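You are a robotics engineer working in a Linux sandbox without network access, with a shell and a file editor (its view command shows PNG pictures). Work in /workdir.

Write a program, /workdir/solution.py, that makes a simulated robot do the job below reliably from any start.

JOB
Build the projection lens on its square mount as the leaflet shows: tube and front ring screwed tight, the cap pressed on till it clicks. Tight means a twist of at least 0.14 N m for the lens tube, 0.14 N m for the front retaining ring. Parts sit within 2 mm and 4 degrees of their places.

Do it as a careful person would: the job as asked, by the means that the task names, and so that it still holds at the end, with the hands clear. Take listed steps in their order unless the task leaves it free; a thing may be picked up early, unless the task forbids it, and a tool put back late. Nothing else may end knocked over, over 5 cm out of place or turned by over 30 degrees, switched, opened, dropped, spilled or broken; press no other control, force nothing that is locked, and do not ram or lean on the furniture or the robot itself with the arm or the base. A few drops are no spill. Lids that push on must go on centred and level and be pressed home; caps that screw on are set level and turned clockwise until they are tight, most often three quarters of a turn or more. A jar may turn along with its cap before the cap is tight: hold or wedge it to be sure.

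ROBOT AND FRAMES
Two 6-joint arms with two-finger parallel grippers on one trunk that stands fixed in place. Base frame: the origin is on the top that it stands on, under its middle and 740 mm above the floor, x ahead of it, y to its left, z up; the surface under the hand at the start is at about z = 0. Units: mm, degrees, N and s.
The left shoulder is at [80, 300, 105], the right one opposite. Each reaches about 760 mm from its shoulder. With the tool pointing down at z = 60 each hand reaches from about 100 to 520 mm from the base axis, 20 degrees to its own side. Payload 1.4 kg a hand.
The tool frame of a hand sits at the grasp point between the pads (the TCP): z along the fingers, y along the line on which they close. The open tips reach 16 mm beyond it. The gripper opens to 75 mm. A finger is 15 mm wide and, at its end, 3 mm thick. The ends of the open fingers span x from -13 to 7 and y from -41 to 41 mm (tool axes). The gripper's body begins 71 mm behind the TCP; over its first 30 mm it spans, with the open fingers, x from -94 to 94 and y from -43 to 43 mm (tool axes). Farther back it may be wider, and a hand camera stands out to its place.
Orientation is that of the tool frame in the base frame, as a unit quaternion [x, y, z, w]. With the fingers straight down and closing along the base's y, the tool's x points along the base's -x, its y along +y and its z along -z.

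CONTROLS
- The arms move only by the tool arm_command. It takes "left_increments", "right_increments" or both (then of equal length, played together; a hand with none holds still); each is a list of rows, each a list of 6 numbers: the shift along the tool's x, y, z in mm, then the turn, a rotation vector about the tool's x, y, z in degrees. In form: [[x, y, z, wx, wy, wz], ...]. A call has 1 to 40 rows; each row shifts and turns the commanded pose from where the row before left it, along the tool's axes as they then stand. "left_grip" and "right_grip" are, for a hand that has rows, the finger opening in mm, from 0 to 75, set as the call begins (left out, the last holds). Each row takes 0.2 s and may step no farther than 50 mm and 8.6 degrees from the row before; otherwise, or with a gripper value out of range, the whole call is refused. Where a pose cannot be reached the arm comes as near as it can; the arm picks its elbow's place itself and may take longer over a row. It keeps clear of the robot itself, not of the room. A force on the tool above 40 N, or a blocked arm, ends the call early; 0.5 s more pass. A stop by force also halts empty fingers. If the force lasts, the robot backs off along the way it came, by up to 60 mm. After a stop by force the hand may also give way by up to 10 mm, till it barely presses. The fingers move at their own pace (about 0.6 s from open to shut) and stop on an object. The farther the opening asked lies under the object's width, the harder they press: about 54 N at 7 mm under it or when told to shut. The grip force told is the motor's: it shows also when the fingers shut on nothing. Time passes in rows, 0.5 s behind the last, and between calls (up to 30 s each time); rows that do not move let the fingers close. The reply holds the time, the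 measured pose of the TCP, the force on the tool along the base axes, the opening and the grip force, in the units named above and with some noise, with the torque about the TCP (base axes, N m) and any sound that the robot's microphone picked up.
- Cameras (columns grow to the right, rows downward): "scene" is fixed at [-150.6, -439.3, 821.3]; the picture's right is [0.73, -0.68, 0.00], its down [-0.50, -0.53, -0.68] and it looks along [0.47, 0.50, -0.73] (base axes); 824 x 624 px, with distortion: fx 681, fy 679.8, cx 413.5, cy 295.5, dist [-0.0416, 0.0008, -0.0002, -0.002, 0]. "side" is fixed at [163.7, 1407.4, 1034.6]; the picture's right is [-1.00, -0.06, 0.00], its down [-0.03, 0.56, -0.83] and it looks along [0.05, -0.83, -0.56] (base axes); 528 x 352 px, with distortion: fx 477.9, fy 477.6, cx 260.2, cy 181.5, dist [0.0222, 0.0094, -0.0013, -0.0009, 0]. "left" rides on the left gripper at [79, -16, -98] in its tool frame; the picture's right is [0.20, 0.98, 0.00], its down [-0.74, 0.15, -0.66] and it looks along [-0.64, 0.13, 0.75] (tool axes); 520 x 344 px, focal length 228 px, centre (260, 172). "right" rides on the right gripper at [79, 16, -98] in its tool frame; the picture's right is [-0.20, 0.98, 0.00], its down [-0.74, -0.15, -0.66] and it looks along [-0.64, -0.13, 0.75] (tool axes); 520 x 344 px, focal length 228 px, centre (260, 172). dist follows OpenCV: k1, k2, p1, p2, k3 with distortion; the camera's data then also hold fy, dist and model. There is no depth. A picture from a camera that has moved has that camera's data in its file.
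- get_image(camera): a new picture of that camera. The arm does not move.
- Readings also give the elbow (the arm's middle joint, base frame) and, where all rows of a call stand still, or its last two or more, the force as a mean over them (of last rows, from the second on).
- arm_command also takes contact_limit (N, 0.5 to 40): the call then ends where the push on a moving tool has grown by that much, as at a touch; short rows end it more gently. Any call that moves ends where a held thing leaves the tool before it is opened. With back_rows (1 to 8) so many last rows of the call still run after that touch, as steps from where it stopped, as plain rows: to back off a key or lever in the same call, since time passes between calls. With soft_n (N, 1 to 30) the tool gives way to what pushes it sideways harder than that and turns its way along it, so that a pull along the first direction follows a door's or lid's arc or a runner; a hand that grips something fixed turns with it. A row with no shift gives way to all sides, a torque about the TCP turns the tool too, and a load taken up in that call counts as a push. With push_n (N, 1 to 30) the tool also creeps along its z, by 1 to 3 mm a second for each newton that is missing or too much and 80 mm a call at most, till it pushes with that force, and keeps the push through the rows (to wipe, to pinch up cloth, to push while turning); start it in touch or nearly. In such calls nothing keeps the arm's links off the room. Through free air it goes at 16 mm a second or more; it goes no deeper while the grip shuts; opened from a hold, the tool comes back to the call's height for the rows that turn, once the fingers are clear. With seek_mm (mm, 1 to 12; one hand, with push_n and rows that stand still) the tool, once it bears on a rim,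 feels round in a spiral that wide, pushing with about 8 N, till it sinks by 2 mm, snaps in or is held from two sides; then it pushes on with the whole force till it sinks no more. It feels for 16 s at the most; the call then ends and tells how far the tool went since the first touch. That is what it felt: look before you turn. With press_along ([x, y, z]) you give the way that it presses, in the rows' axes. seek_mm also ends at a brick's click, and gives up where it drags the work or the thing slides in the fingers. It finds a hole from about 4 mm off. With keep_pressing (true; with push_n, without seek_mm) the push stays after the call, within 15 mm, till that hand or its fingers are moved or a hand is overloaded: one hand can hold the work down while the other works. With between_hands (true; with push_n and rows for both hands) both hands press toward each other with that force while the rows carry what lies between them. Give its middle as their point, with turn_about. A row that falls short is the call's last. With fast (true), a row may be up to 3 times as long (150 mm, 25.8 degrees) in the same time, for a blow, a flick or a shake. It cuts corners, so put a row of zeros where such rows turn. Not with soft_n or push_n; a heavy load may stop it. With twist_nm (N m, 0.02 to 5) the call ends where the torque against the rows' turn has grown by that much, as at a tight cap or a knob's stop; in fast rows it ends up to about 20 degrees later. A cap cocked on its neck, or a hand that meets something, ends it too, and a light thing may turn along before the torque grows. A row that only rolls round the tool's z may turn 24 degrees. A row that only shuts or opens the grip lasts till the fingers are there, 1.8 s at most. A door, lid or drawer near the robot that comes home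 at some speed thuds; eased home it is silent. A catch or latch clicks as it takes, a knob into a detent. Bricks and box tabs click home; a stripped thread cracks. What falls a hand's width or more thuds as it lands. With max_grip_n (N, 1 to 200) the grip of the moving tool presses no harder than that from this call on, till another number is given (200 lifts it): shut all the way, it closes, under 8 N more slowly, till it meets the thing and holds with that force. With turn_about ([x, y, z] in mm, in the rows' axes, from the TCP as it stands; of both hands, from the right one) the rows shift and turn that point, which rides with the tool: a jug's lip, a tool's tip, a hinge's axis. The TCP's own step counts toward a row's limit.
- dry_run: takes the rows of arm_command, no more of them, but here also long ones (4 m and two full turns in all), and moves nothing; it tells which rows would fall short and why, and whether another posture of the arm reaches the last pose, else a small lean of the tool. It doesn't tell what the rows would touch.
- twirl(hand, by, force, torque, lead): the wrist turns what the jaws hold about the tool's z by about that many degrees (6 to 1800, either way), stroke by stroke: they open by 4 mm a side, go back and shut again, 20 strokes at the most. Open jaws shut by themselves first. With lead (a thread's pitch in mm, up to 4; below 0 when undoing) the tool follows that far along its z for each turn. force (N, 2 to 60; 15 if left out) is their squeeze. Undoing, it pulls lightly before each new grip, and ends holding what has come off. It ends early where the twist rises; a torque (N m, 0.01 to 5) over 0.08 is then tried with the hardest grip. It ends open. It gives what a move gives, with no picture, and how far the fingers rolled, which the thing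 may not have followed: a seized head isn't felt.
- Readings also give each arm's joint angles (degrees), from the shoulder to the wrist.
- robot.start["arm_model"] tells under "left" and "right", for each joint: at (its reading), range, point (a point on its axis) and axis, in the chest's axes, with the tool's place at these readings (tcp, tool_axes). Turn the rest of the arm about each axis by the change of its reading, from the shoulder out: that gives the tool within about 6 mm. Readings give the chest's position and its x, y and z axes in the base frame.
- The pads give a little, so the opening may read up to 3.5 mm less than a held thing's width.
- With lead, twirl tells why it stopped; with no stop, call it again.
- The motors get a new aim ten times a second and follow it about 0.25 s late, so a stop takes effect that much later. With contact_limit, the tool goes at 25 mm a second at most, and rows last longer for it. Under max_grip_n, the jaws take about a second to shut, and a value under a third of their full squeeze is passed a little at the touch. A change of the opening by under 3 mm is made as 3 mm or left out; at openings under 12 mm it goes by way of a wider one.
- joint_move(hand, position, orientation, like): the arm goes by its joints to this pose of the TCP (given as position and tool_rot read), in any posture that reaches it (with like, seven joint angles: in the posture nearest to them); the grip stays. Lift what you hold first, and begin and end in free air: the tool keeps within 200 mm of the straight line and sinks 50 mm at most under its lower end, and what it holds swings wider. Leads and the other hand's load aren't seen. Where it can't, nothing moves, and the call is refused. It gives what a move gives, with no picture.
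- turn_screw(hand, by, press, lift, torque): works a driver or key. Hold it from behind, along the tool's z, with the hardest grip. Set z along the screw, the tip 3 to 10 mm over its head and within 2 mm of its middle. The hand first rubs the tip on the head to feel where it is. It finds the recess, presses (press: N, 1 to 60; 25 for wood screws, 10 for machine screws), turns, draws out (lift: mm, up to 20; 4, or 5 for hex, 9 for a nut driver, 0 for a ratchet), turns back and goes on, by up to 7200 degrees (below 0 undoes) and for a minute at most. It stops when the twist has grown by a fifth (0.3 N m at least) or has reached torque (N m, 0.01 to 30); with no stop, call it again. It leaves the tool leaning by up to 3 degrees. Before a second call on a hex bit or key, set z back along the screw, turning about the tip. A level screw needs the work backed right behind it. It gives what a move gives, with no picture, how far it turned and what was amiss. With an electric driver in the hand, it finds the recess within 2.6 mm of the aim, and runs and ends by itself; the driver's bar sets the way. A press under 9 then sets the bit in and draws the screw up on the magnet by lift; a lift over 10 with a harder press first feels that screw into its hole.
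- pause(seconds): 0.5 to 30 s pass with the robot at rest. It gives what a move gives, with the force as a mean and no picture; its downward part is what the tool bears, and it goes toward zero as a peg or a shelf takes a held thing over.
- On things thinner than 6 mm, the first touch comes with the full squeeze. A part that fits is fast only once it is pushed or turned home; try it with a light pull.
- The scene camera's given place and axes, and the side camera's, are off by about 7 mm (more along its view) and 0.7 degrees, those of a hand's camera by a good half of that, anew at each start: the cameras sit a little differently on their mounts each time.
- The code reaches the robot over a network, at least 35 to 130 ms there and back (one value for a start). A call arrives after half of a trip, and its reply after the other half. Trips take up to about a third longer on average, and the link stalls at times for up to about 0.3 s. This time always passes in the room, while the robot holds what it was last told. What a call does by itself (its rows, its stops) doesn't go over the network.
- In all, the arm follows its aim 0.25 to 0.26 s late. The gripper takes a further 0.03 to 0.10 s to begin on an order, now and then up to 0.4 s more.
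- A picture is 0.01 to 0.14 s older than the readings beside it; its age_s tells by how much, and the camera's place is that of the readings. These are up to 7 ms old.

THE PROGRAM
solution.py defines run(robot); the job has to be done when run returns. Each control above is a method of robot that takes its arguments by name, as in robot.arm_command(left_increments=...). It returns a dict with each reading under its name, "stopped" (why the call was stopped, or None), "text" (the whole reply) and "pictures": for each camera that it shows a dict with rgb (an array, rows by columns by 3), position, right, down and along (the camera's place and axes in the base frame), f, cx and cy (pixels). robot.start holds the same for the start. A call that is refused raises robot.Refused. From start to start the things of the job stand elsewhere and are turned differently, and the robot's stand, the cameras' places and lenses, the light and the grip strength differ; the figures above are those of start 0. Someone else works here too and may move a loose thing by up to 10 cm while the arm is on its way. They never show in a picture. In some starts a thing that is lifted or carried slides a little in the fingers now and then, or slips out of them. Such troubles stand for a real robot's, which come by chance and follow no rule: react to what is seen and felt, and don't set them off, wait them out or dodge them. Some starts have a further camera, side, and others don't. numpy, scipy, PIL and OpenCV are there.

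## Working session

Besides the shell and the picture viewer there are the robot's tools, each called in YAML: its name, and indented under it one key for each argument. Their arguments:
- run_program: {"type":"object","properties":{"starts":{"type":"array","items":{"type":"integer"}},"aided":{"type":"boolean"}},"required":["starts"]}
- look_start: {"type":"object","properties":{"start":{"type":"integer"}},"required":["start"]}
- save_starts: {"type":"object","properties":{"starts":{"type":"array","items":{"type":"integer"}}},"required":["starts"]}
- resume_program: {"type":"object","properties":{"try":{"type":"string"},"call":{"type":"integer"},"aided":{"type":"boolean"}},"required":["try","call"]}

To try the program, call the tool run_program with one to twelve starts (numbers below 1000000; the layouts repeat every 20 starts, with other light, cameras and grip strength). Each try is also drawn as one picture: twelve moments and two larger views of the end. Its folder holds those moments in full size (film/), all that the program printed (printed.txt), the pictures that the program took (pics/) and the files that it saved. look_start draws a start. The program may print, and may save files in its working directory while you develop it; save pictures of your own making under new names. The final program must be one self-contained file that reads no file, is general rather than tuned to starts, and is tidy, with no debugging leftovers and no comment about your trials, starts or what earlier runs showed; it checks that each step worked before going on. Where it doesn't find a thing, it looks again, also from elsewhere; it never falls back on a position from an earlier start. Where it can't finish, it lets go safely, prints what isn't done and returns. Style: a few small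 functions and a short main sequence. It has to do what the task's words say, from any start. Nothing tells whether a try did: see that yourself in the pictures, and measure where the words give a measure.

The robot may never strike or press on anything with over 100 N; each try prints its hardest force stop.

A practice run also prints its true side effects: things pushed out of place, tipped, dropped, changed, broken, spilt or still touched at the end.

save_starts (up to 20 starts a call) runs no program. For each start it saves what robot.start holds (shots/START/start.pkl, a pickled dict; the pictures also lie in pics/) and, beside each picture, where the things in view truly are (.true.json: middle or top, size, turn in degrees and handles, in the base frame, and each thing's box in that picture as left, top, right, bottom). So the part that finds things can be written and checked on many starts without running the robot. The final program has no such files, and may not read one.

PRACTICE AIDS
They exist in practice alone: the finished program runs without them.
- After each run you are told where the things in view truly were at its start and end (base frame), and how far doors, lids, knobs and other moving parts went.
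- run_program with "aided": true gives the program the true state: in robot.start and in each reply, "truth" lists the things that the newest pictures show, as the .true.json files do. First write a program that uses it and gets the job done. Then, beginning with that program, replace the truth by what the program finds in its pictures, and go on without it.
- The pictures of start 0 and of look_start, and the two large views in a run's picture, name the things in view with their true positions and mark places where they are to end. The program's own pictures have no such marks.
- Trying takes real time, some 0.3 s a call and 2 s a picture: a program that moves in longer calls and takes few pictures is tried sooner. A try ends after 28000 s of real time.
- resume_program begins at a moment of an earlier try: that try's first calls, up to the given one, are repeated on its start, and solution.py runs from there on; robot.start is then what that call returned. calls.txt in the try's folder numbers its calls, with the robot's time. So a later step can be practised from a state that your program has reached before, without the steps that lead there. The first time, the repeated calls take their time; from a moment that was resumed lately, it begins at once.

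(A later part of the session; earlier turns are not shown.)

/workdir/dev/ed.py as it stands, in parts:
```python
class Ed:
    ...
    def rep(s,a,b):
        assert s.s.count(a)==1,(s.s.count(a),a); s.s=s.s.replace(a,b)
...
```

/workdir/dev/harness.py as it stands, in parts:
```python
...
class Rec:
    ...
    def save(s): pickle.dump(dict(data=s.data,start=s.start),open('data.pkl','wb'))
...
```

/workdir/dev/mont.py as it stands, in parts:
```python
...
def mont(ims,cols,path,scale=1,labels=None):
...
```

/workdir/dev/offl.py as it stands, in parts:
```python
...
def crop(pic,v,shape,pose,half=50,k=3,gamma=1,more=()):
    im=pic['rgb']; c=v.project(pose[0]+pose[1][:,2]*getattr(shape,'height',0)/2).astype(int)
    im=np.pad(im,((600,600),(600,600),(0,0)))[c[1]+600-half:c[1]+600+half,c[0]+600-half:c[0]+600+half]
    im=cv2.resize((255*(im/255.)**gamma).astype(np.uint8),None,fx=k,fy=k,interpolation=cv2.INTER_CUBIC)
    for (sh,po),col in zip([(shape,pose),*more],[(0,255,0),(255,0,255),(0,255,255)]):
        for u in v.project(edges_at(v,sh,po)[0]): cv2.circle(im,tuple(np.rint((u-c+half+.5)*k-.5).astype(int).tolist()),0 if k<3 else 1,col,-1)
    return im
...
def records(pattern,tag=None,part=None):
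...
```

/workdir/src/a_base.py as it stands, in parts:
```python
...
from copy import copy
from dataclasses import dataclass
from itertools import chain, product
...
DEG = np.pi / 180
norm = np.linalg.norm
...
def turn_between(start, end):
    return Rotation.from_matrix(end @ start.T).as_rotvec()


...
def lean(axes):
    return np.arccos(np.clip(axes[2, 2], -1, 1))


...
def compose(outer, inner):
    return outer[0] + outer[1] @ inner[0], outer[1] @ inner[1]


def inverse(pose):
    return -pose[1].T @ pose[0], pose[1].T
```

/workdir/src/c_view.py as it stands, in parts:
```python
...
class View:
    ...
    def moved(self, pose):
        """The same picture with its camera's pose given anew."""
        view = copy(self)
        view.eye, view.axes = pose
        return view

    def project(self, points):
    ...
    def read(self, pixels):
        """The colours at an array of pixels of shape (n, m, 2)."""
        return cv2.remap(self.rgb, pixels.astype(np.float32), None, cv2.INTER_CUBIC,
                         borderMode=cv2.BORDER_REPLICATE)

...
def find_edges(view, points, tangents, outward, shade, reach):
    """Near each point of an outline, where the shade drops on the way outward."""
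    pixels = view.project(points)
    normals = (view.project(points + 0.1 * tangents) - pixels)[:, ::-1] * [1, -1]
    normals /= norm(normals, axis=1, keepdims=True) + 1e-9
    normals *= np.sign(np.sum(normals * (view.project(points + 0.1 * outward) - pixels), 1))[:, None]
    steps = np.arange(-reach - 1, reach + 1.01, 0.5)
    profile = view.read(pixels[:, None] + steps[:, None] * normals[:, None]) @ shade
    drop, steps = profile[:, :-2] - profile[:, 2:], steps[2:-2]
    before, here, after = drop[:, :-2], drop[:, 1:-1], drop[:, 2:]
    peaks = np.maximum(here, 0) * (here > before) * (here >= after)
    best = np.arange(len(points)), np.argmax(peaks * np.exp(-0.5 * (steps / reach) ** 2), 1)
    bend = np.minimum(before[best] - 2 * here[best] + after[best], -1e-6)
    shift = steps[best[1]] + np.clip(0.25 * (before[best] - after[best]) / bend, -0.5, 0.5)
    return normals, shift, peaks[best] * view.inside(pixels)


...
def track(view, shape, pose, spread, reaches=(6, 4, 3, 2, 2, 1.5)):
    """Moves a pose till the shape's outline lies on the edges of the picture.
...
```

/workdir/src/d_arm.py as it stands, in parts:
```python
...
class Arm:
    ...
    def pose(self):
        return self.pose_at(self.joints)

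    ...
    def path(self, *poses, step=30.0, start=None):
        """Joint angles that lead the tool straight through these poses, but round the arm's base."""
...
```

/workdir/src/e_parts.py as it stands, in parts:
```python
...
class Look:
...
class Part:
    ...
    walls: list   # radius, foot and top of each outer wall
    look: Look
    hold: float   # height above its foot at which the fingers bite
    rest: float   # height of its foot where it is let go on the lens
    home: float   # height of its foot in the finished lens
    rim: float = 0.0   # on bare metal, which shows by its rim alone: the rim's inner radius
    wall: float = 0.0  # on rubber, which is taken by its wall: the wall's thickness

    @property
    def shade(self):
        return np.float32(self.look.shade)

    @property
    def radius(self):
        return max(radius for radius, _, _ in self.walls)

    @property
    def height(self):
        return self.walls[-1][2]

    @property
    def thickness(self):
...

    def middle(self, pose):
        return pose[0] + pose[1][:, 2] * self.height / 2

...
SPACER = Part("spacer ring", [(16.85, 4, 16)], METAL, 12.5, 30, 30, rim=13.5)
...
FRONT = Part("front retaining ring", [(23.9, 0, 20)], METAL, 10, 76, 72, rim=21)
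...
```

```bash
cd /workdir && cat src/h_moves.py src/i_build.py dev/harness.py dev/runner.py dev/offl.py dev/ed.py
```

```text
# ---------------------------------------------------------------- planning

def grasps(arm, part, place, pitches):
    """Poses of the tool for taking a part, each with its cost."""
    axis = place[1][:, 2]
    point = place[0] + part.hold * axis
    if is_lying(place):
        turns = [(heading(axis) + end, spin) for end in (0, np.pi) for spin in (0, -0.3, 0.3)]
    else:
        turns = [(arm.swing(point) + roll * DEG, 0) for roll in range(-105, 106, 15)]
    for (yaw, spin), pitch, side in product(turns, pitches, (-1, 1) if part.wall else (0,)):
        axes = turn(axis * spin) @ pointing_down(yaw, pitch * DEG)
        bite = point + side * (part.radius - part.wall / 2) * axes[:, 1]
        yield abs(pitch) / 3 + 20 * abs(spin), (bite - axes @ BITE, axes)


def workable(bench, arm, part, options):
    """Of pairs (cost, pose), the poses that the arm reaches with the hand clear, the best first."""
    ranked = []
    for cost, pose in options:
        clear = bench.clearance(pose, part.opening, part)
        roll = abs(arm.roll(pose)) / DEG
        if clear > 1 and roll < 125:
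            ranked.append((cost + roll / 20 - min(clear, 14) + bench.intrusion(pose, 75) / 2, pose))
    for _, pose in sorted(ranked, key=lambda pair: pair[0]):
        ends = [arm.joints_for(shifted(pose, up * Z), 4) for up in (hover(part), -8)]
        if ends[0] is not None and ends[1] is not None and arm.can_take(ends):
            yield pose


def hover(part):
    """How far over its grasp the hand stops to look at a part."""
    return part.height - part.hold + 28


def holding(held, foot, yaw):
    """The tool's pose that stands the held part upright on a point."""
    axis = held[1][:, 2]
    axes = pointing_down(yaw, np.arctan2(axis[0], -axis[2]))
    return foot - axes @ held[0], axes


def yaw_over_lens(bench, part, held):
    """The builder's yaw for bringing a part down on the lens, or None if it can't do so."""
    arm = bench.builder
    for yaw in arm.swing(bench.mount[0]) + np.array([0, 45, -45, 90, -90]) * DEG:
        if arm.joints_for(holding(held, bench.mount[0] + (bench.top[2] + 18) * Z, yaw), 4) is not None:
            return yaw
    return None


def free_spots(bench, part, arms):
    """Open places on the table within easy reach of these arms, the best first."""
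    spots = GRID[::10, ::10].reshape(-1, 3)
    room = bench.gaps(spots, part) - part.radius
    cost = (0.04 * norm(spots - bench.seen[part].pose[0], axis=1) - np.minimum(room, 50)
            + np.maximum(spots[:, 0] - bench.mount[0][0] - 60, 0) + 1000 * (room < 20)
            + np.maximum(np.abs(spots[:, 1] - bench.mount[0][1]) - 380, 0))
    for arm in arms:
        cost += 0.5 * np.maximum(np.abs(norm(spots - arm.base, axis=1) - 305) - 65, 0)
    return spots[np.argsort(cost)[:40:3]]


def set_downs(bench, arm, part, held, lying):
    """Poses of the tool for putting a held part where it is easier to take, the best first."""
    spots = free_spots(bench, part, [arm] if lying else [arm, bench.builder])
    rests = [(rank, part.lying(spot, yaw) if lying else (spot, turn(Z * yaw)))
             for rank, spot in enumerate(spots) for yaw in np.arange(0, 360, 20) * DEG]
    for pose in workable(bench, arm, part, [(rank, compose(rest, inverse(held))) for rank, rest in rests]):
        if not lying or next(workable(bench, arm, part, tipping_grasps(arm, part, compose(pose, held))), None):
            yield pose


def tipping_grasps(arm, part, place):
    """Grasps that lean over a lying part's top so far that it can be stood up."""
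    return [(cost, pose) for cost, pose in grasps(arm, part, place, (-50, -47, 41, 44))
            if pose[1][:, 2] @ place[1][:, 2] < 0]


def plans(bench, part):
    """Ways to bring a part on: the arm, its hold, and where it sets it down if not on the lens."""
    place = bench.seen[part].pose
    if not is_lying(place):
        call_on(bench, bench.builder)
        for grasp in workable(bench, bench.builder, part, grasps(bench.builder, part, place, (0, -10, 10))):
            held = compose(inverse(grasp), place)
            if yaw_over_lens(bench, part, held) is not None:
                yield bench.builder, held, None
    for tipping, arm in product((True, False) if is_lying(place) else (False,), bench.nearest_arms(place[0])):
        call_on(bench, arm)
        options = tipping_grasps(arm, part, place) if tipping else grasps(arm, part, place, (0, -10, 10, -20, 20, -30))
        for grasp in workable(bench, arm, part, options):
            held = compose(inverse(grasp), place)
            for goal in set_downs(bench, arm, part, held, is_lying(place) and not tipping):
                yield arm, held, goal


# ---------------------------------------------------------------- handling

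def approach(bench, part):
    """Brings a hand over a part, wherever it now is, and tells the plan that it is there for."""
    for _ in range(4):
        look_for(bench, [part], bench.nearest_arms(bench.mount[0]))
        if part not in bench.seen:
            continue
        place, plan = bench.seen[part].pose, next(plans(bench, part), None)
        if plan is None:
            del bench.seen[part]
            continue
        arm, held, _ = plan
        over = shifted(compose(place, inverse(held)), hover(part) * Z)
        LOG('plan', part.name, arm.side, place[0], is_lying(place), 'roll', wrap(heading(np.cross(over[1][:, 1], Z)) - arm.swing(over[0])) / DEG, 'lean', 180 - lean(over[1]) / DEG, plan[2] and plan[2][0])
        travel(bench, arm, over, grip=75)
        arm.settle(over, 4)
        if is_still_there(bench, arm, part, held):
            return plan
    raise Trouble(f"the {part.name} was not found within reach")


def is_still_there(bench, arm, part, held):
    """Looks at a part from close by; tells whether it can be taken as planned."""
    view, place = arm.look(), bench.seen.pop(part).pose
    KEEP('pick', part, arm, view, place)
    bench.notice(view)
    fit = find_part(view, part, [place], 15)
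    if fit and (part not in bench.seen or fit.match > bench.seen[part].match - 0.02):
        bench.seen[part] = fit
    if part not in bench.seen:
        LOG('  gone', TRUE(part))
        return False
    now = bench.seen[part].pose
    LOG('  look', bench.seen[part].match, now[0] - place[0], turn_between(place[1], now[1]) / DEG, TRUE(part))
    grasp = compose(now, inverse(held))
    return (norm(now[0] - place[0]) < 20 and norm(turn_between(place[1], now[1])) < 12 * DEG
            and bench.clearance(grasp, part.opening, part) > 0 and arm.joints_for(grasp) is not None)


def pick(bench, arm, part, held):
    place = bench.seen.pop(part).pose
    grasp = compose(place, inverse(held))
    arm.settle(shifted(grasp, (hover(part) - 13) * Z), 2.5, grip=part.opening)
    arm.descend(grasp, step=5)
    arm.grip(0, 10 if part.wall else 20)
    LOG('  grip', arm.width, arm.pose[0] - grasp[0])
    if abs(arm.width - part.thickness) > 3.5:
        raise Trouble(f"the fingers did not close on the {part.name}")
    place = place[0] + grasp[1][:, 1] * (grasp[1][:, 1] @ (arm.pose[0] - grasp[0])), place[1]
    arm.load = part, compose(inverse(arm.pose), place)
    arm.go(shifted(grasp, 28 * Z))


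def look_at_load(arm):
    """Finds how the part sits in the fingers; gives the picture."""
    part, held = arm.load
    view = arm.look()
    KEEP('held', part, arm, view, held)
    fit = track(view.moved(arm.camera), part, held, [3, 0.4, 1.5, 0.005, 0.03, 0.001])
    LOG('  held', arm.width, fit.match, held[0], fit.pose[0] - held[0], turn_between(held[1], fit.pose[1]) / DEG, TRUE(part))
    arm.load = part, fit.pose
    return view


def let_go(arm, part, opening):
    """Opens the fingers and draws them straight up, clear of the part."""
    arm.grip(opening)
    arm.load = None
    arm.go(raised(arm, arm.pose, arm.pose[0][2] + hover(part)), step=10)


def put_down(bench, arm, goal):
    part, held = arm.load
    travel(bench, arm, shifted(goal, 14 * Z))
    arm.settle(shifted(goal, 14 * Z), 5)
    height = arm.descend(goal, step=4, press=7, free=6)
    bench.seen[part] = Fit(compose(goal, held), None, 0.0)
    let_go(arm, part, part.opening)
    LOG('  put', height, bench.seen[part].pose[0])


def fetch(bench, part):
    """Gets a part into the builder's hand, by way of other places on the table if need be."""
    for _ in range(5):
        arm, held, goal = approach(bench, part)
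        pick(bench, arm, part, held)
        if goal is None:
            return
        put_down(bench, arm, goal)
    raise Trouble(f"the {part.name} could not be brought within reach")


# ---------------------------------------------------------------- building

def sight_fixture(bench, view):
    fit = find_fixture(view, bench.mount, 9)
    if fit.match < 0.4:
        raise Trouble("the fixture does not show")
    return fit


def seat(bench, part):
    """Lowers the held part onto the lens and lets it go."""
    arm = bench.builder
    yaw = yaw_over_lens(bench, part, arm.load[1])
    if yaw is None:
        raise Trouble(f"the {part.name} sits badly in the fingers")
    over = holding(arm.load[1], bench.mount[0] + (bench.top[2] + 18) * Z, yaw)
    travel(bench, arm, over)
    arm.settle(over, 3)
    arm.learn_joints(sight_fixture(bench, look_at_load(arm)), bench.mount)
    arm.settle(holding(arm.load[1], bench.mount[0] + (bench.top[2] + 10) * Z, yaw), 1.5)
    fit = sight_fixture(bench, look_at_load(arm))
    LOG('  plate', fit.match, fit.pose[0] - bench.mount[0], 'seen', compose(inverse(fit.pose), compose(arm.pose, arm.load[1]))[0], 'yaw', (yaw - arm.swing(bench.mount[0])) / DEG)
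    goal = holding(arm.load[1], fit.pose[0] + fit.pose[1] @ (0.6 * flat(bench.top) + part.rest * Z), yaw)
    height = arm.descend(goal, press=7, free=4.5)
    LOG('  height', height, arm.pose[0] - goal[0])
    KEEP('down', part, arm, arm.look(), goal)
    LOG('  down', TRUE(part))
    let_go(arm, part, part.thickness + 12)


def inspect(bench, part, level):
    """Checks that a part stands on the lens with its foot at this height."""
    arm = bench.builder
    bench.top[2] = max(bench.top[2], level + part.height)
    facing = bench.mount[0], pointing_down(arm.swing(bench.mount[0]))
    travel(bench, arm, raised(arm, facing, bench.top[2] + 42), grip=75)
    view = arm.look()
    fixture = sight_fixture(bench, view).pose
    KEEP('after', part, arm, view, fixture)
    guess = compose(fixture, (flat(bench.top) + level * Z, np.eye(3)))
    fit = track(view, part, guess, [3, 3, 3, 0.03, 0.03, 0.001])
    foot, axes = compose(inverse(fixture), fit.pose)
    LOG('  after', part.name, fit.match, foot - level * Z, lean(axes) / DEG, has_colour(view, part, fit.pose), TRUE(part))
    fit = track(view, part, guess, [3, 3, 0.3, 0.003, 0.003, 0.001])
    foot, axes = compose(inverse(fixture), fit.pose)
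    LOG('  after2', fit.match, foot - level * Z)
    bench.top[:2] = np.clip(foot[:2], -2, 2) if PARTS.index(part) < 5 else 0


def twist(arm):
    return arm.reply[arm.side + "_torque"][2]


def screw_tight(bench, part):
    """Turns a part clockwise, stroke by stroke, till the twist is well over what is asked."""
    arm, level = bench.builder, part.rest + part.height - (8 if part is TUBE else 10)
    swing, idle, turned = arm.swing(bench.mount[0]), [], 0

    def at(roll, up=0):
        axes = pointing_down(swing + roll * DEG)
        return bench.mount[0] + (level - min(turned / 290, 4) + up) * Z - axes @ BITE, axes

    travel(bench, arm, at(90, 25), grip=70)
    for _ in range(12):
        arm.settle(at(90), 1.5)
        arm.grip(0, 38)
        if abs(arm.width - part.thickness) > 3.5:
            raise Trouble(f"the fingers did not close on the {part.name}")
        arm.follow([arm.nearest(at(roll, -2), arm.joints_for(at(roll, -2)))[0] for roll in range(85, -91, -5)], twist_nm=0.22)
        roll = arm.roll(arm.pose) / DEG
        if arm.reply["stopped"]:
            for roll in np.arange(roll - 2, -95, -2):
                arm.go(at(roll, -1))
                LOG('   step', roll, twist(arm))
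                if twist(arm) > np.median(idle or [0.1]) + 0.33:
                    break
        else:
            idle.append(twist(arm))
        tight = twist(arm) > np.median(idle or [0.1]) + 0.33
        turned += 90 - roll
        LOG('  stroke', turned, twist(arm), arm.width, arm.pose[0] - at(0)[0])
        arm.ease()
        arm.grip(70)
        KEEP('stroke', part, arm, arm.look(), None)
        LOG('   ', TRUE(part))
        if tight:
            return arm.go(raised(arm, arm.pose, arm.pose[0][2] + 35))
        arm.go(at(90))
    raise Trouble(f"the {part.name} does not get tight")


def press_home(bench, part):
    """Presses a part down with the finger tips till it clicks."""
    arm = bench.builder
    axes = pointing_down(arm.swing(bench.mount[0]) + np.pi / 2)
    touch = bench.mount[0] + (part.rest + part.height + FINGER_TIP[2]) * Z, axes
    travel(bench, arm, shifted(touch, 8 * Z), grip=20)
    arm.settle(shifted(touch, 8 * Z), 2)
    clicked = False
    for depth in range(0, 80, 4):
        arm.go(shifted(touch, -depth * Z))
        force = arm.reply[arm.side + "_force"][2]
        LOG('  press', depth, force, arm.pose[0] - touch[0])
        clicked = "snap" in arm.reply["text"]
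        if clicked or force > 35:
            break
    arm.go(raised(arm, touch, touch[0][2] + 25))
    if not clicked:
        raise Trouble(f"the {part.name} did not click")


def recover(bench):
    """Sets down whatever a hand still holds, and takes the hands up."""
    for arm in bench.arms:
        if arm.load and abs(arm.width - arm.load[0].thickness) < 3.5:
            part, held = arm.load
            bench.seen[part] = Fit(compose(arm.pose, held), None, 0.0)
            goal = next(set_downs(bench, arm, part, held, False), None)
            if goal:
                put_down(bench, arm, goal)
        arm.load = None
        arm.grip(75)
        stand_by(arm)


def add(bench, part):
    fetch(bench, part)
    seat(bench, part)
    inspect(bench, part, part.home if part.wall else part.rest)
    bench.loose.remove(part)


def insist(step, bench, *arguments):
    """Tries a step, and tries again after a trouble."""
    for tries_left in range(1, -1, -1):
        try:
            return step(bench, *arguments)
        except Trouble as trouble:
            LOG('TROUBLE', trouble)
            recover(bench)
            if not tries_left:
                raise


def run(robot):
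    bench = Bench(robot)
    LOG('bench', bench)
    locate_fixture(bench)
    for arm in bench.nearest_arms(bench.mount[0])[::-1]:
        calibrate(bench, arm)
    look_for(bench, PARTS, bench.nearest_arms(bench.mount[0]))
    for part in PARTS:
        insist(add, bench, part)
        if part in (TUBE, FRONT):
            insist(screw_tight, bench, part)
            bench.top[2] = part.home + part.height
            inspect(bench, part, part.home)
    insist(press_home, bench, CAP)
    inspect(bench, CAP, CAP.home)
    recover(bench)
"""dev only: loads src/*.py as one module, records calls, pictures and truth"""
import glob,pickle,types,sys,time,traceback,numpy as np
np.set_printoptions(suppress=True,linewidth=170,precision=2)
def source(): return ''.join(open(f).read() for f in sorted(glob.glob('/workdir/src/*.py')))
def load(src=None):
    m=types.ModuleType('core'); sys.modules['core']=m
    src=src or source()
    import linecache; linecache.cache['core.py']=(len(src),None,src.splitlines(True),'core.py')
    m.LOG=m.KEEP=m.TRUE=lambda *a:None
    exec(compile(src,'core.py','exec'),m.__dict__); return m
class Rec:
    def __init__(s,robot):
        s.robot=robot;s.start=robot.start;s.Refused=robot.Refused;s.n=0;s.npic=0;s.t=0
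        s.truth={t['name']:t for t in robot.start.get('truth',[])}
        s.f=open('log.txt','w',buffering=1); s.data=[]
    def log(s,*a): print(f'[{s.n} p{s.npic} {s.t:.0f}s]',*[np.round(x,2) if isinstance(x,(np.ndarray,float)) else x for x in a],file=s.f)
    def __getattr__(s,k):
        fn=getattr(s.robot,k)
        def call(**a):
            r=fn(**a); s.n+=1; s.t=r.get('t',s.t)
            if k=='get_image': s.npic+=1; s.lastpic=r['pictures'][a['camera']]
            for t in r.get('truth',[]): s.truth[t['name']]=t
            if r.get('stopped') and k!='dry_run': s.log('STOPPED',r['stopped'])
            extra=[l for l in r['text'].split('\n') if not l.startswith(('t:','left_','right_','chest','left joints','right joints','taken'))]
            if extra and k not in('dry_run','get_image'): s.log('TEXT',extra)
            return r
        return call
    def save(s): pickle.dump(dict(data=s.data,start=s.start),open('data.pkl','wb'))
def resumed(C,robot,start):
    """a Bench for a resumed try"""
    rb=Rec(robot); now=robot.start; rb.start=pickle.load(open(f'/workdir/shots/{start}/start.pkl','rb'))
    B=C.Bench(rb)
    for A in B.arms: A.take(now); A.aim=A.joints.copy()
    return rb,B

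def hook(C,robot,quiet=('  desc',)):
    """wires the dev hooks; gives the recording robot"""
    rb=Rec(robot); T=rb.truth
    def LOG(*a):
        if a[0]=='bench': rb.bench=a[1]
        elif a[0] not in quiet: rb.log(*a)
    def TRUE(P):
        if P.name not in T or 'square lens mount' not in T: return ''
        t=T[P.name]; m=np.array(T['square lens mount']['centre'])*[1,1,0]
        return f"T{np.array(t['centre'])-m-[0,0,P.height/2]} {t['tilt']} {t['yaw']}"
    def KEEP(tag,part,arm,view,extra):
        rb.data.append(dict(tag=tag,part=part.name,side=arm.side,pic=rb.lastpic,eye=(view.eye,view.axes),extra=extra,truth=dict(T),pose=arm.pose,camera=arm.camera,width=arm.width,mount=rb.bench.mount,n=rb.n,npic=rb.npic))
    C.LOG,C.TRUE,C.KEEP=LOG,TRUE,KEEP
    return rb
import sys; sys.path.insert(0,'/workdir/dev')
from harness import *
def run(robot):
    src=source(); open('core.py','w').write(src)
    C=load(src); rb=hook(C,robot,())
    try: C.run(rb)
    except Exception: rb.log(traceback.format_exc()); print('EXC')
    rb.log('END'); rb.save()
import sys; sys.path.insert(0,'/workdir/dev')
from harness import *
from mont import mont
C=load(); globals().update({k:v for k,v in C.__dict__.items() if k[0]!='_'})
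def dataset(path):
    P=pickle.load(open(path,'rb'))
    class R: start=P['start']
    B=Bench(R); T={}
    for d in P['data']: T.update(d['truth'])
    for d in P['data']:
        if d['tag']!='scene':
            d['arm']=A=B.arms[d['side']=='right']; A.camera_shifts=d['shifts']
    return B,P['data'],T
def view_of(d):
    if d['tag']=='scene': return View(d['pic'])
    A=d['arm']; return View(d['pic'],compose(A.pose_at(d['joints']),A.camera))
def calibrated(path):
    B,D,T=dataset(path); B.mount=m=(flat(np.array(T['square lens mount']['centre'])),np.eye(3))
    for A in B.arms:
        k=0
        for d in sorted([d for d in D if d.get('arm') is A],key=lambda d:d['tag']):
            A.joints=d['joints']; f=find_fixture(view_of(d),m,36 if k==0 else 10)
            if f.match>(.6 if d['tag']=='cal' else .85): A.learn_joints(f,m); k+=1
    return B,D,T
def crop(pic,v,shape,pose,half=50,k=3,gamma=1,more=()):
    im=pic['rgb']; c=v.project(pose[0]+pose[1][:,2]*getattr(shape,'height',0)/2).astype(int)
    im=np.pad(im,((600,600),(600,600),(0,0)))[c[1]+600-half:c[1]+600+half,c[0]+600-half:c[0]+600+half]
    im=cv2.resize((255*(im/255.)**gamma).astype(np.uint8),None,fx=k,fy=k,interpolation=cv2.INTER_CUBIC)
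    for (sh,po),col in zip([(shape,pose),*more],[(0,255,0),(255,0,255),(0,255,255)]):
        for u in v.project(edges_at(v,sh,po)[0]): cv2.circle(im,tuple(np.rint((u-c+half+.5)*k-.5).astype(int).tolist()),0 if k<3 else 1,col,-1)
    return im
BY={P.name:P for P in PARTS}
def records(pattern,tag=None,part=None):
    for p in sorted(glob.glob(f'/workdir/runs/{pattern}/data.pkl')):
        for d in pickle.load(open(p,'rb'))['data']:
            if (tag is None or d['tag']==tag) and (part is None or d['part']==part.name):
                d['run']=p.split('/')[-2].replace('_start','/'); d['view']=View(d['pic'],d['eye']); d['P']=BY[d['part']]
                T=d['truth']
                if d['part'] in T and 'square lens mount' in T:
                    t=T[d['part']]; d['foot']=np.array(t['centre'])-flat(np.array(T['square lens mount']['centre']))-Z*d['P'].height/2; d['tilt']=t['tilt']
                yield d
class Ed:
    def __init__(s,p): s.p='/workdir/src/'+p; s.s=open(s.p).read()
    def __enter__(s): return s
    def __exit__(s,e,*a):
        if e is None: open(s.p,'w').write(s.s)
    def rep(s,a,b):
        assert s.s.count(a)==1,(s.s.count(a),a); s.s=s.s.replace(a,b)
    def between(s,a,b,new):
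        i=s.s.index(a); j=s.s.index(b,i) if b else len(s.s); s.s=s.s[:i]+new+s.s[j:]
```

```bash
cd /workdir && ls runs | tr '\n' ' ' && cat dev/mont.py && cat > /tmp/m.py <<'E'
import sys; sys.path.insert(0,'/workdir/dev')
from offl import *
ims=[]
for P in (SPACER,FRONT):
  for tag in ('held','after'):
    k=0
    for d in records('02[2-4]_*',tag,P):
        v=d['view']
        if tag=='held': pose=compose(d['pose'],d['extra'])
        else: pose=compose(d['extra'],(d['foot'],np.eye(3)))
        im=d['pic']['rgb']; c=v.project(P.middle(pose)).astype(int); h=60
        im=np.pad(im,((600,600),(600,600),(0,0)))[c[1]+600-h:c[1]+600+h,c[0]+600-h:c[0]+600+h]
        k+=1
        if k%2 or tag=='after': ims.append(cv2.resize(im,None,fx=2.5,fy=2.5,interpolation=cv2.INTER_CUBIC)); print(P.name,tag,d['run'],d['foot'],d['tilt'])
from PIL import Image
n=5; ims+= [ims[0]*0]*(-len(ims)%n)
Image.fromarray(np.vstack([np.hstack(ims[i:i+n]) for i in range(0,len(ims),n)])).save('/tmp/m.png')
E
python3 /tmp/m.py
```

```text
002_start11 003_start0 004_start0 005_start1 005_start13 005_start18 005_start5 006_start1 007_start1 008_start0 009_start0 010_start1 010_start11 010_start18 011_start19 012_start19 013_start19 014_start19 015_start19 016_start19 017_start19 018_start19 019_start19 020_start19 021_start19 022_start22 022_start23 022_start24 022_start25 022_start26 022_start27 022_start29 022_start32 022_start33 022_start36 022_start37 022_start39 023_start0 024_start0 024_start13 024_start2 024_start5 import numpy as np, cv2
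def mont(ims,cols,path,scale=1,labels=None):
    ims=[cv2.resize(i,None,fx=scale,fy=scale,interpolation=cv2.INTER_CUBIC if scale>1 else cv2.INTER_AREA) if scale!=1 else i.copy() for i in ims]
    h=max(i.shape[0] for i in ims);w=max(i.shape[1] for i in ims)
    rows=(len(ims)+cols-1)//cols
    W=np.zeros((rows*h,cols*w,3),np.uint8)
    for k,i in enumerate(ims):
        i=np.ascontiguousarray(i)
        if labels: cv2.putText(i,str(labels[k]),(3,14),0,0.5,(255,255,0),1)
        W[k//cols*h:k//cols*h+i.shape[0],k%cols*w:k%cols*w+i.shape[1]]=i
    cv2.imwrite(path,W[...,::-1])
spacer ring held 023/0 [ 2. -1. 48.] 0
spacer ring held 024/13 [ 1.  1. 47.] 1
spacer ring held 024/2 [ 3. -2. 50.] 4
spacer ring held 024/5 [ 2.  0. 52.] 1
spacer ring after 023/0 [ 0.  1. 30.] 0
spacer ring after 024/13 [ 1.  0. 30.] 0
spacer ring after 024/2 [ 0.  0. 32.] 12
spacer ring after 024/5 [ 0. -1. 30.] 0
front retaining ring held 024/13 [ 2.  0. 99.] 1
front retaining ring held 024/5 [ 2. -1. 98.] 1
front retaining ring after 024/13 [ 0.  0. 76.] 0
front retaining ring after 024/13 [ 0.  0. 72.] 0
front retaining ring after 024/5 [ 0.  0. 76.] 0
front retaining ring after 024/5 [ 0.  0. 72.] 0
```

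View /tmp/m.png

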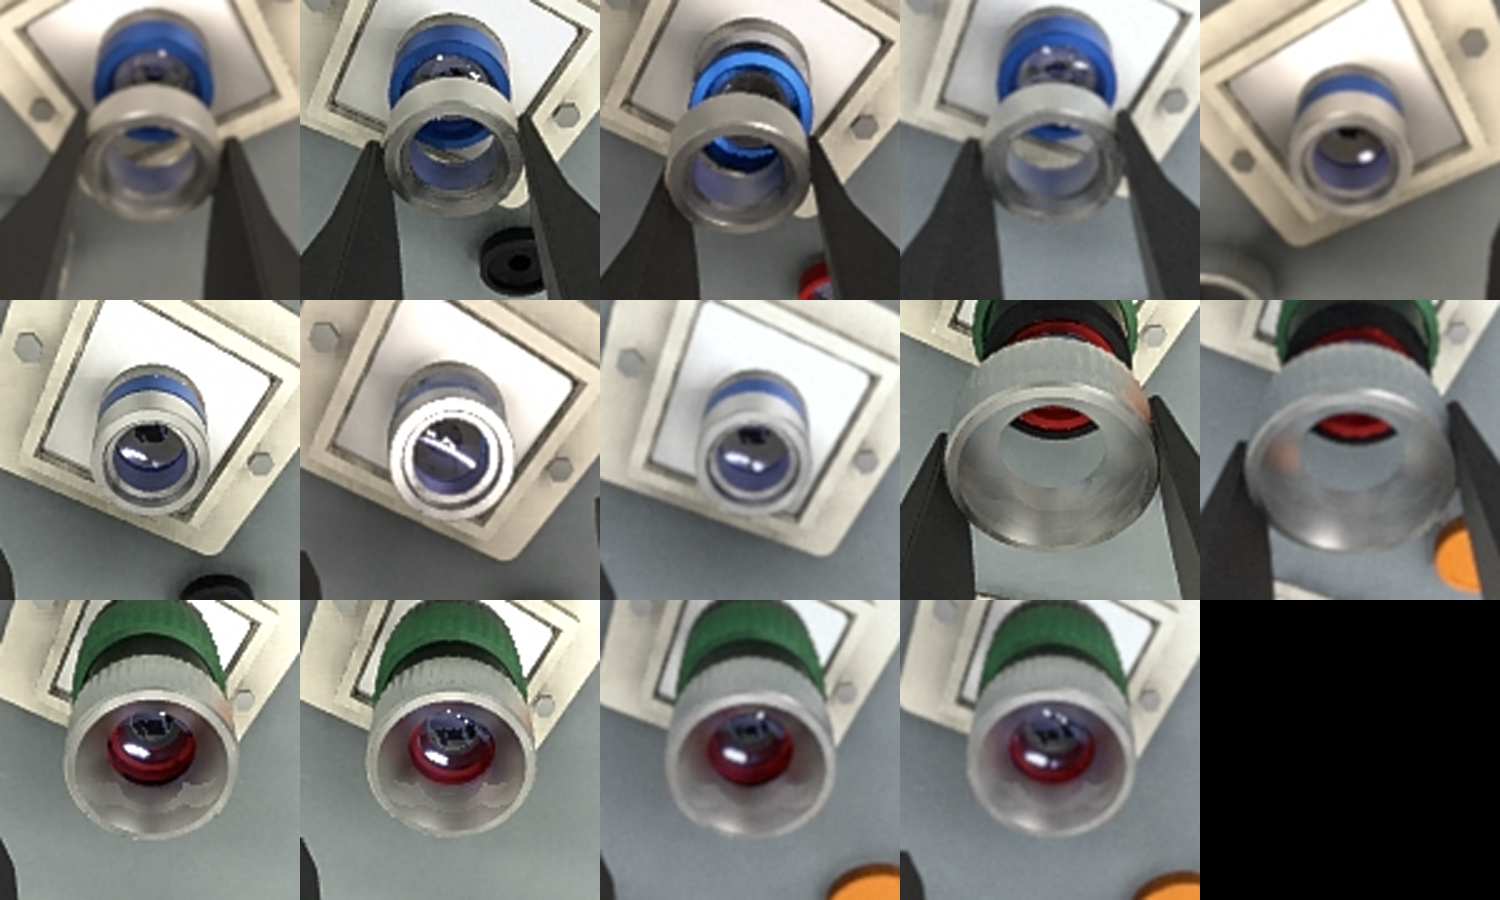

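```bash
cd /workdir && cat > /tmp/e.py <<'E'
import sys; sys.path.insert(0,'/workdir/dev')
from ed import Ed
with Ed('c_view.py') as e:
    e.rep('''    """Near each point of an outline, where the shade drops on the way outward."""''','''    """Near each point of an outline, where the shade drops on the way out; with no shade, any change."""''')
    e.rep('''    profile = view.read(pixels[:, None] + steps[:, None] * normals[:, None]) @ shade
    drop, steps = profile[:, :-2] - profile[:, 2:], steps[2:-2]
''','''    profile = view.read(pixels[:, None] + steps[:, None] * normals[:, None])
    change, steps = profile[:, :-2] - profile[:, 2:], steps[2:-2]
    drop = change @ shade if shade.any() else 0.6 * norm(change, axis=-1)
''')
with Ed('a_base.py') as e:
    e.rep('from dataclasses import dataclass','from dataclasses import dataclass, replace')
with Ed('e_parts.py') as e:
    e.rep('''    def middle(self, pose):''','''    @property
    def aloft(self):
        """The part as it looks off the table, where bare metal may be lighter or darker than its backdrop."""
        return replace(self, rim=0.0, look=Look((0, 0, 0), (0, 0))) if self.rim else self

    def middle(self, pose):''')
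E
python3 /tmp/e.py; cat > /tmp/m.py <<'E'
import sys; sys.path.insert(0,'/workdir/dev')
from offl import *
ims=[];lab=[]
for P in (SPACER,FRONT):
  for tag in ('held','after'):
    for k,d in enumerate(records('02[2-4]_*',tag,P)):
        v=d['view']; S=P.aloft
        if tag=='held':
            v=v.moved(d['camera']); f=track(v,S,d['extra'],[3,.4,1.5,.005,.03,.001]); g=track(v,P,d['extra'],[3,.4,1.5,.005,.03,.001])
            print(P.name,tag,d['run'],round(f.match,2),f.pose[0]-d['extra'][0],turn_between(d['extra'][1],f.pose[1])/DEG,'old',round(g.match,2),g.pose[0]-d['extra'][0])
        else:
            lv=P.rest if abs(d['foot'][2]-P.rest)<3 else P.home
            guess=compose(d['extra'],(Z*lv,np.eye(3)))
            f=track(v,S,guess,[3,3,3,.03,.03,.001]); g=track(v,S,guess,[3,3,.3,.003,.003,.001])
            a=compose(inverse(d['extra']),f.pose); b=compose(inverse(d['extra']),g.pose)
            print(P.name,tag,d['run'],d['foot'],d['tilt'],'free',round(f.match,2),a[0],round(lean(a[1])/DEG,1),'fixed',round(g.match,2),b[0])
        if tag=='after' or k%2: ims.append(crop(d['pic'],v,S,f.pose,60,3))
mont(ims,5,'/tmp/m.png',0.8)
E
python3 /tmp/m.py
```

```text
spacer ring held 023/0 0.64 [-0.83  0.09  1.63] [0.01 0.99 0.  ] old 0.41 [-1.22  0.1   2.17]
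spacer ring held 023/0 0.74 [ 0.23  0.01 -0.27] [ 0.   -0.38 -0.  ] old 0.44 [-1.33  0.33  1.29]
spacer ring held 024/13 0.56 [ 0.12 -0.18  3.26] [-0.01  0.71 -0.  ] old 0.45 [0.12 0.19 3.26]
spacer ring held 024/13 0.6 [-0.27 -0.34  0.78] [-0.02  0.09  0.  ] old 0.48 [-0.57 -0.11  0.69]
spacer ring held 024/2 0.36 [ 3.22 -0.7  -2.41] [-0.05 -0.54  0.  ] old 0.3 [-1.52 -0.5  -1.33]
spacer ring held 024/2 0.3 [0.05 0.04 0.32] [0.01 0.03 0.  ] old 0.36 [ 0.64 -0.1  -0.55]
spacer ring held 024/5 0.46 [-0.45 -0.09  0.75] [-0.01  0.63 -0.  ] old 0.34 [-1.43 -0.08  1.65]
spacer ring held 024/5 0.52 [ 0.51 -0.04  0.23] [0.   0.08 0.  ] old 0.36 [-0.58 -0.15  0.84]
spacer ring after 023/0 [ 0.  1. 30.] 0 free 0.66 [ 2.62 -0.94 21.27] 2.0 fixed 0.65 [-0.4   0.96 30.01]
spacer ring after 024/13 [ 1.  0. 30.] 0 free 0.46 [ 2.11  1.52 23.19] 0.9 fixed 0.84 [ 1.   -0.32 30.04]
spacer ring after 024/2 [ 0.  0. 32.] 12 free 0.6 [ 4.02  0.38 22.27] 0.7 fixed 0.57 [ 1.94  1.1  29.97]
spacer ring after 024/5 [ 0. -1. 30.] 0 free 0.48 [ 0.89  0.91 23.07] 0.4 fixed 0.39 [-1.99  1.24 29.99]
front retaining ring held 024/13 0.67 [ 0.37 -0.15 -0.37] [ 0.01 -0.46 -0.  ] old 0.36 [ 0.05  0.09 -3.1 ]
front retaining ring held 024/13 0.66 [ 0.14 -0.18  2.71] [-0.01  0.86  0.  ] old 0.35 [ 0.09  0.05 -0.68]
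front retaining ring held 024/5 0.57 [-0.32 -0.07 -0.51] [-0.01 -0.5  -0.  ] old 0.35 [-0.43 -0.18  1.5 ]
front retaining ring held 024/5 0.53 [ 0.31  0.04 -1.34] [ 0.   -0.73 -0.  ] old 0.42 [ 0.55  0.02 -0.15]
front retaining ring after 024/13 [ 0.  0. 76.] 0 free 0.61 [ 1.38 -0.89 72.45] 0.5 fixed 0.44 [-0.19 -0.94 76.06]
front retaining ring after 024/13 [ 0.  0. 72.] 0 free 0.76 [-0.89 -1.01 73.92] 0.1 fixed 0.63 [-0.29 -0.56 72.16]
front retaining ring after 024/5 [ 0.  0. 76.] 0 free 0.61 [ 2.02 -0.52 72.26] 0.4 fixed 0.56 [ 0.37 -0.26 76.08]
front retaining ring after 024/5 [ 0.  0. 72.] 0 free 0.91 [-0.73 -0.69 73.63] 0.5 fixed 0.71 [-0.2  -0.51 72.15]
```

View /tmp/m.png

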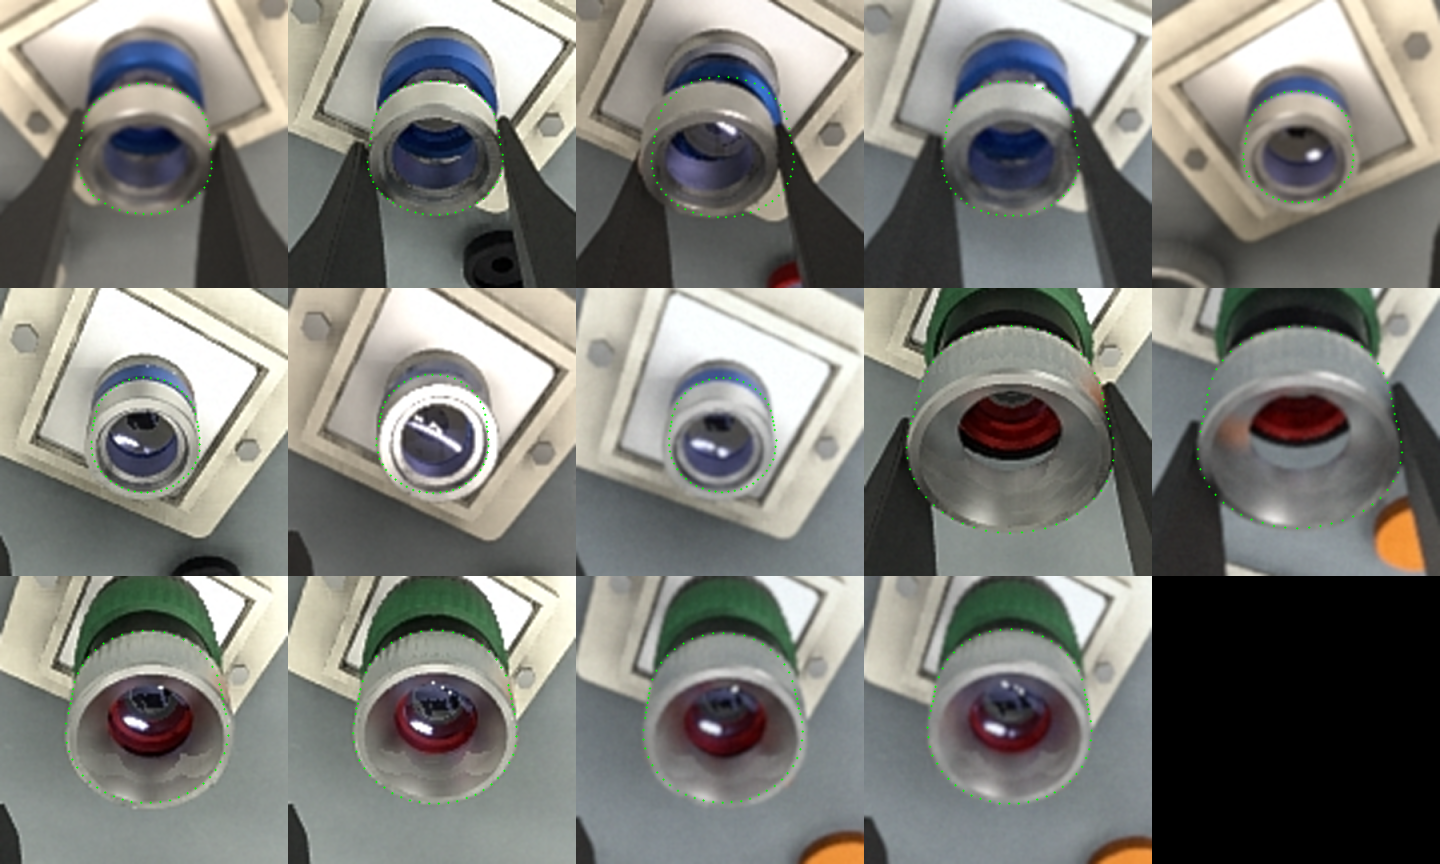

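```bash
cd /workdir && for r in 023_start0 024_start5 024_start13 024_start2; do echo == $r; grep -e ' height' -e '  down' -e '  after ' runs/$r/log.txt | cut -d']' -f2- | paste - - - | cut -c1-230; done
```

```text
== 023_start0
   height -1.3 [ 1.5   0.87 -1.2 ]	   down T[-1.   1.  19.5] 0 172.0	   after blue lens cell 1.0 [ 0.83 -0.42 -1.2 ] 1.14 T[ 0.   0.  19.5] 0 172.0
   height -0.81 [ 0.67  0.94 -0.51]	   down T[-1.  1. 30.] 0 -34.0	   after spacer ring 0.6 [-1.23  1.63  1.6 ] 1.72 T[ 0.  1. 30.] 0 -34.0
   height -1.09 [ 0.59  1.58 -0.49]	   down T[-1.   1.  42.5] 0 -158.0	   after gold lens cell 0.96 [ 0.32  0.72 -1.67] 0.55 T[-1.   1.  42.5] 0 -157.0
   height 2.14 [0.26 0.67 2.84]	   down T[-1.   0.  57.5] 1 123.0	   after aperture stop 0.92 [ 0.47  1.56 -0.41] 0.77 T[ 0.   2.  55.5] 0 122.0
   height 1.7 [-0.95  0.56  2.3 ]	   down T[-1.  0. 66.] 1 -52.0	   after red lens cell 0.94 [ 0.73  1.61 -0.4 ] 0.48 T[ 0.  2. 64.] 0 -52.0
   height 37.78 [-1.07 -1.3  40.37]	   down T[-3.  -2.  63.5] 11 106.0	
== 024_start5
   height -0.68 [ 0.5   1.18 -0.38]	   down T[-1.   0.  19.5] 1 4.0	   after blue lens cell 0.94 [ 0.11  0.12 -1.26] 0.13 True T[-1.   0.  19.5] 0 4.0
   height -1.09 [ 0.85 -0.17 -0.41]	   down T[ 0. -1. 30.] 0 -69.0	   after spacer ring 0.57 [ 0.5  -0.66 -0.62] 1.84 True T[ 0. -1. 30.] 0 -69.0
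   height -1.07 [-0.66  0.21 -1.09]	   down T[ 0.  -2.  42.5] 1 -165.0	   after gold lens cell 0.96 [ 0.19 -1.33 -0.34] 0.45 True T[ 0.  -1.  42.5] 0 -165.0
   height 0.31 [-0.53 -0.65  0.38]	   down T[-1.  -1.  55.5] 1 -144.0	   after aperture stop 0.94 [-0.4  -1.06  0.27] 0.43 True T[-1.  -1.  55.5] 0 -144.0
   height 1.08 [-1.09 -0.92  1.96]	   down T[-1. -1. 65.] 1 60.0	   after red lens cell 0.83 [-0.43 -1.68  0.28] 0.85 True T[-1. -1. 64.] 0 60.0
   height 0.76 [0.71 1.46 1.36]	   down T[-1.  -1.  20.5] 4 -72.0	   after lens tube 0.94 [ 1.28  0.66 -2.12] 0.38 True T[ 0.   0.  19.5] 0 -71.0
   after lens tube 0.95 [ 1.58  0.44 -2.58] 0.23 False T[ 0.   0.  15.5] 0 -72.0	   height 0.37 [-0.39  0.31  0.75]	   down T[ 0.  0. 67.] 2 4.0
   after ribbed grip ring 0.55 [ 0.33  0.15 -4.14] 0.41 True T[ 0.  0. 29.] 0 -5.0	   height -0.55 [-0.84  0.38 -0.45]	   down T[ 0.  0. 76.] 0 -67.0
   after front retaining ring 0.75 [ 1.04 -0.23  0.79] 0.59 True T[ 0.  0. 76.] 0 -67.0	   after front retaining ring 0.71 [ 0.49 -0.24  0.15] 0.21 True T[ 0.  0. 72.] 0 -69.0	   height 1.01 [ 1.23 -2.12  1.76]
   down T[ 0.  0. 86.] 1 -19.0	   after orange dust cap 0.96 [-0.67 -1.05  1.4 ] 1.09 True T[ 0.  0. 86.] 0 -19.0	   after orange dust cap 0.92 [-0.77 -0.73  1.58] 1.26 True T[ 0.  0. 85.] 0 -19.0
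== 024_start13
   height -0.25 [-0.54 -0.51  0.15]	   down T[ 0.  -1.  19.5] 0 2.0	   after blue lens cell 0.96 [-0.04 -0.7   0.49] 0.38 True T[ 0.  -1.  19.5] 0 2.0
   height 1.1 [0.38 0.27 1.59]	   down T[ 1.  0. 30.] 0 95.0	   after spacer ring 0.64 [ 0.87 -0.33  1.09] 1.48 True T[ 1.  0. 30.] 0 95.0
   height 0.24 [-0.45  0.04  0.84]	   down T[ 1.   1.  41.5] 0 164.0	   after gold lens cell 0.93 [0.32 0.48 1.38] 0.24 True T[ 1.   1.  42.5] 0 164.0
   height 0.24 [0.13 1.14 0.64]	   down T[ 1.   1.  54.5] 0 -29.0	   after aperture stop 0.88 [-0.2   0.42  3.14] 0.55 True T[ 1.   1.  55.5] 0 -29.0
   height 5.4 [-0.64 -0.22  6.1 ]	   down T[ 3.  2. 67.] 1 -152.0	   after red lens cell 0.87 [0.44 0.82 0.74] 0.32 True T[ 0.  1. 64.] 0 -151.0
   height 1.45 [-0.26 -0.68  2.15]	   down T[ 0.   0.  19.5] 0 -36.0	   after lens tube 0.94 [ 0.68  0.1  -0.24] 0.18 True T[ 0.   0.  19.5] 0 -36.0
   after lens tube 0.95 [ 0.85  0.16 -0.84] 0.71 True T[ 0.   0.  15.5] 0 -36.0	   height 0.82 [-0.25  0.81  1.42]	   down T[ 1.  0. 67.] 1 -122.0
   after ribbed grip ring 0.54 [-0.42 -0.88 -2.97] 0.36 True T[ 0.  0. 29.] 0 -126.0	   height 4.36 [-1.13 -0.15  5.16]	   down T[ 0.  0. 76.] 0 5.0
   after front retaining ring 0.87 [-0.34 -1.    1.86] 0.56 True T[ 0.  0. 76.] 0 5.0	   after front retaining ring 0.75 [-0.37 -0.77  1.56] 0.65 True T[ 0.  0. 72.] 0 4.0	   height 1.66 [-0.5  -1.06  2.45]
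   down T[ 0.  0. 86.] 0 -112.0	   after orange dust cap 1.0 [-0.99 -0.75  2.17] 0.59 True T[ 0.  0. 86.] 0 -112.0	   after orange dust cap 0.96 [-1.27 -0.86  2.32] 0.75 True T[ 0.  0. 85.] 0 -112.0
== 024_start2
   height 8.9 [0.62 1.24 9.36]	   down T[ 5.   2.  22.5] 5 -15.0	   after blue lens cell 0.78 [3.56 1.75 3.34] 0.25 True T[ 3.   2.  21.5] 17 -18.0
   height 7.48 [-1.44  0.06  8.1 ]	   down T[ 4.  0. 34.] 2 -110.0	   after spacer ring 0.62 [ 0.16 -0.2   2.74] 1.04 True T[ 0.  0. 32.] 12 -108.0
   height 12.92 [-0.76 -1.07 13.27]	   down T[ 5.   0.  49.5] 4 25.0	   after gold lens cell 0.82 [ 3.35 -0.63  4.1 ] 1.03 True T[ 4.  -1.  44.5] 13 24.0
   height 10.0 [-4.26 -0.74 10.71]	   down T[ 2.  -1.  59.5] 2 -175.0	   after aperture stop 0.86 [ 0.49 -1.21  5.97] 1.41 True T[ 1.   0.  57.5] 10 -176.0
   height 7.58 [0.56 0.07 8.04]	   down T[ 4.  1. 68.] 3 -162.0	   after red lens cell 0.73 [ 3.6  -0.4   3.94] 0.87 True T[ 3. -1. 67.] 15 -160.0
```

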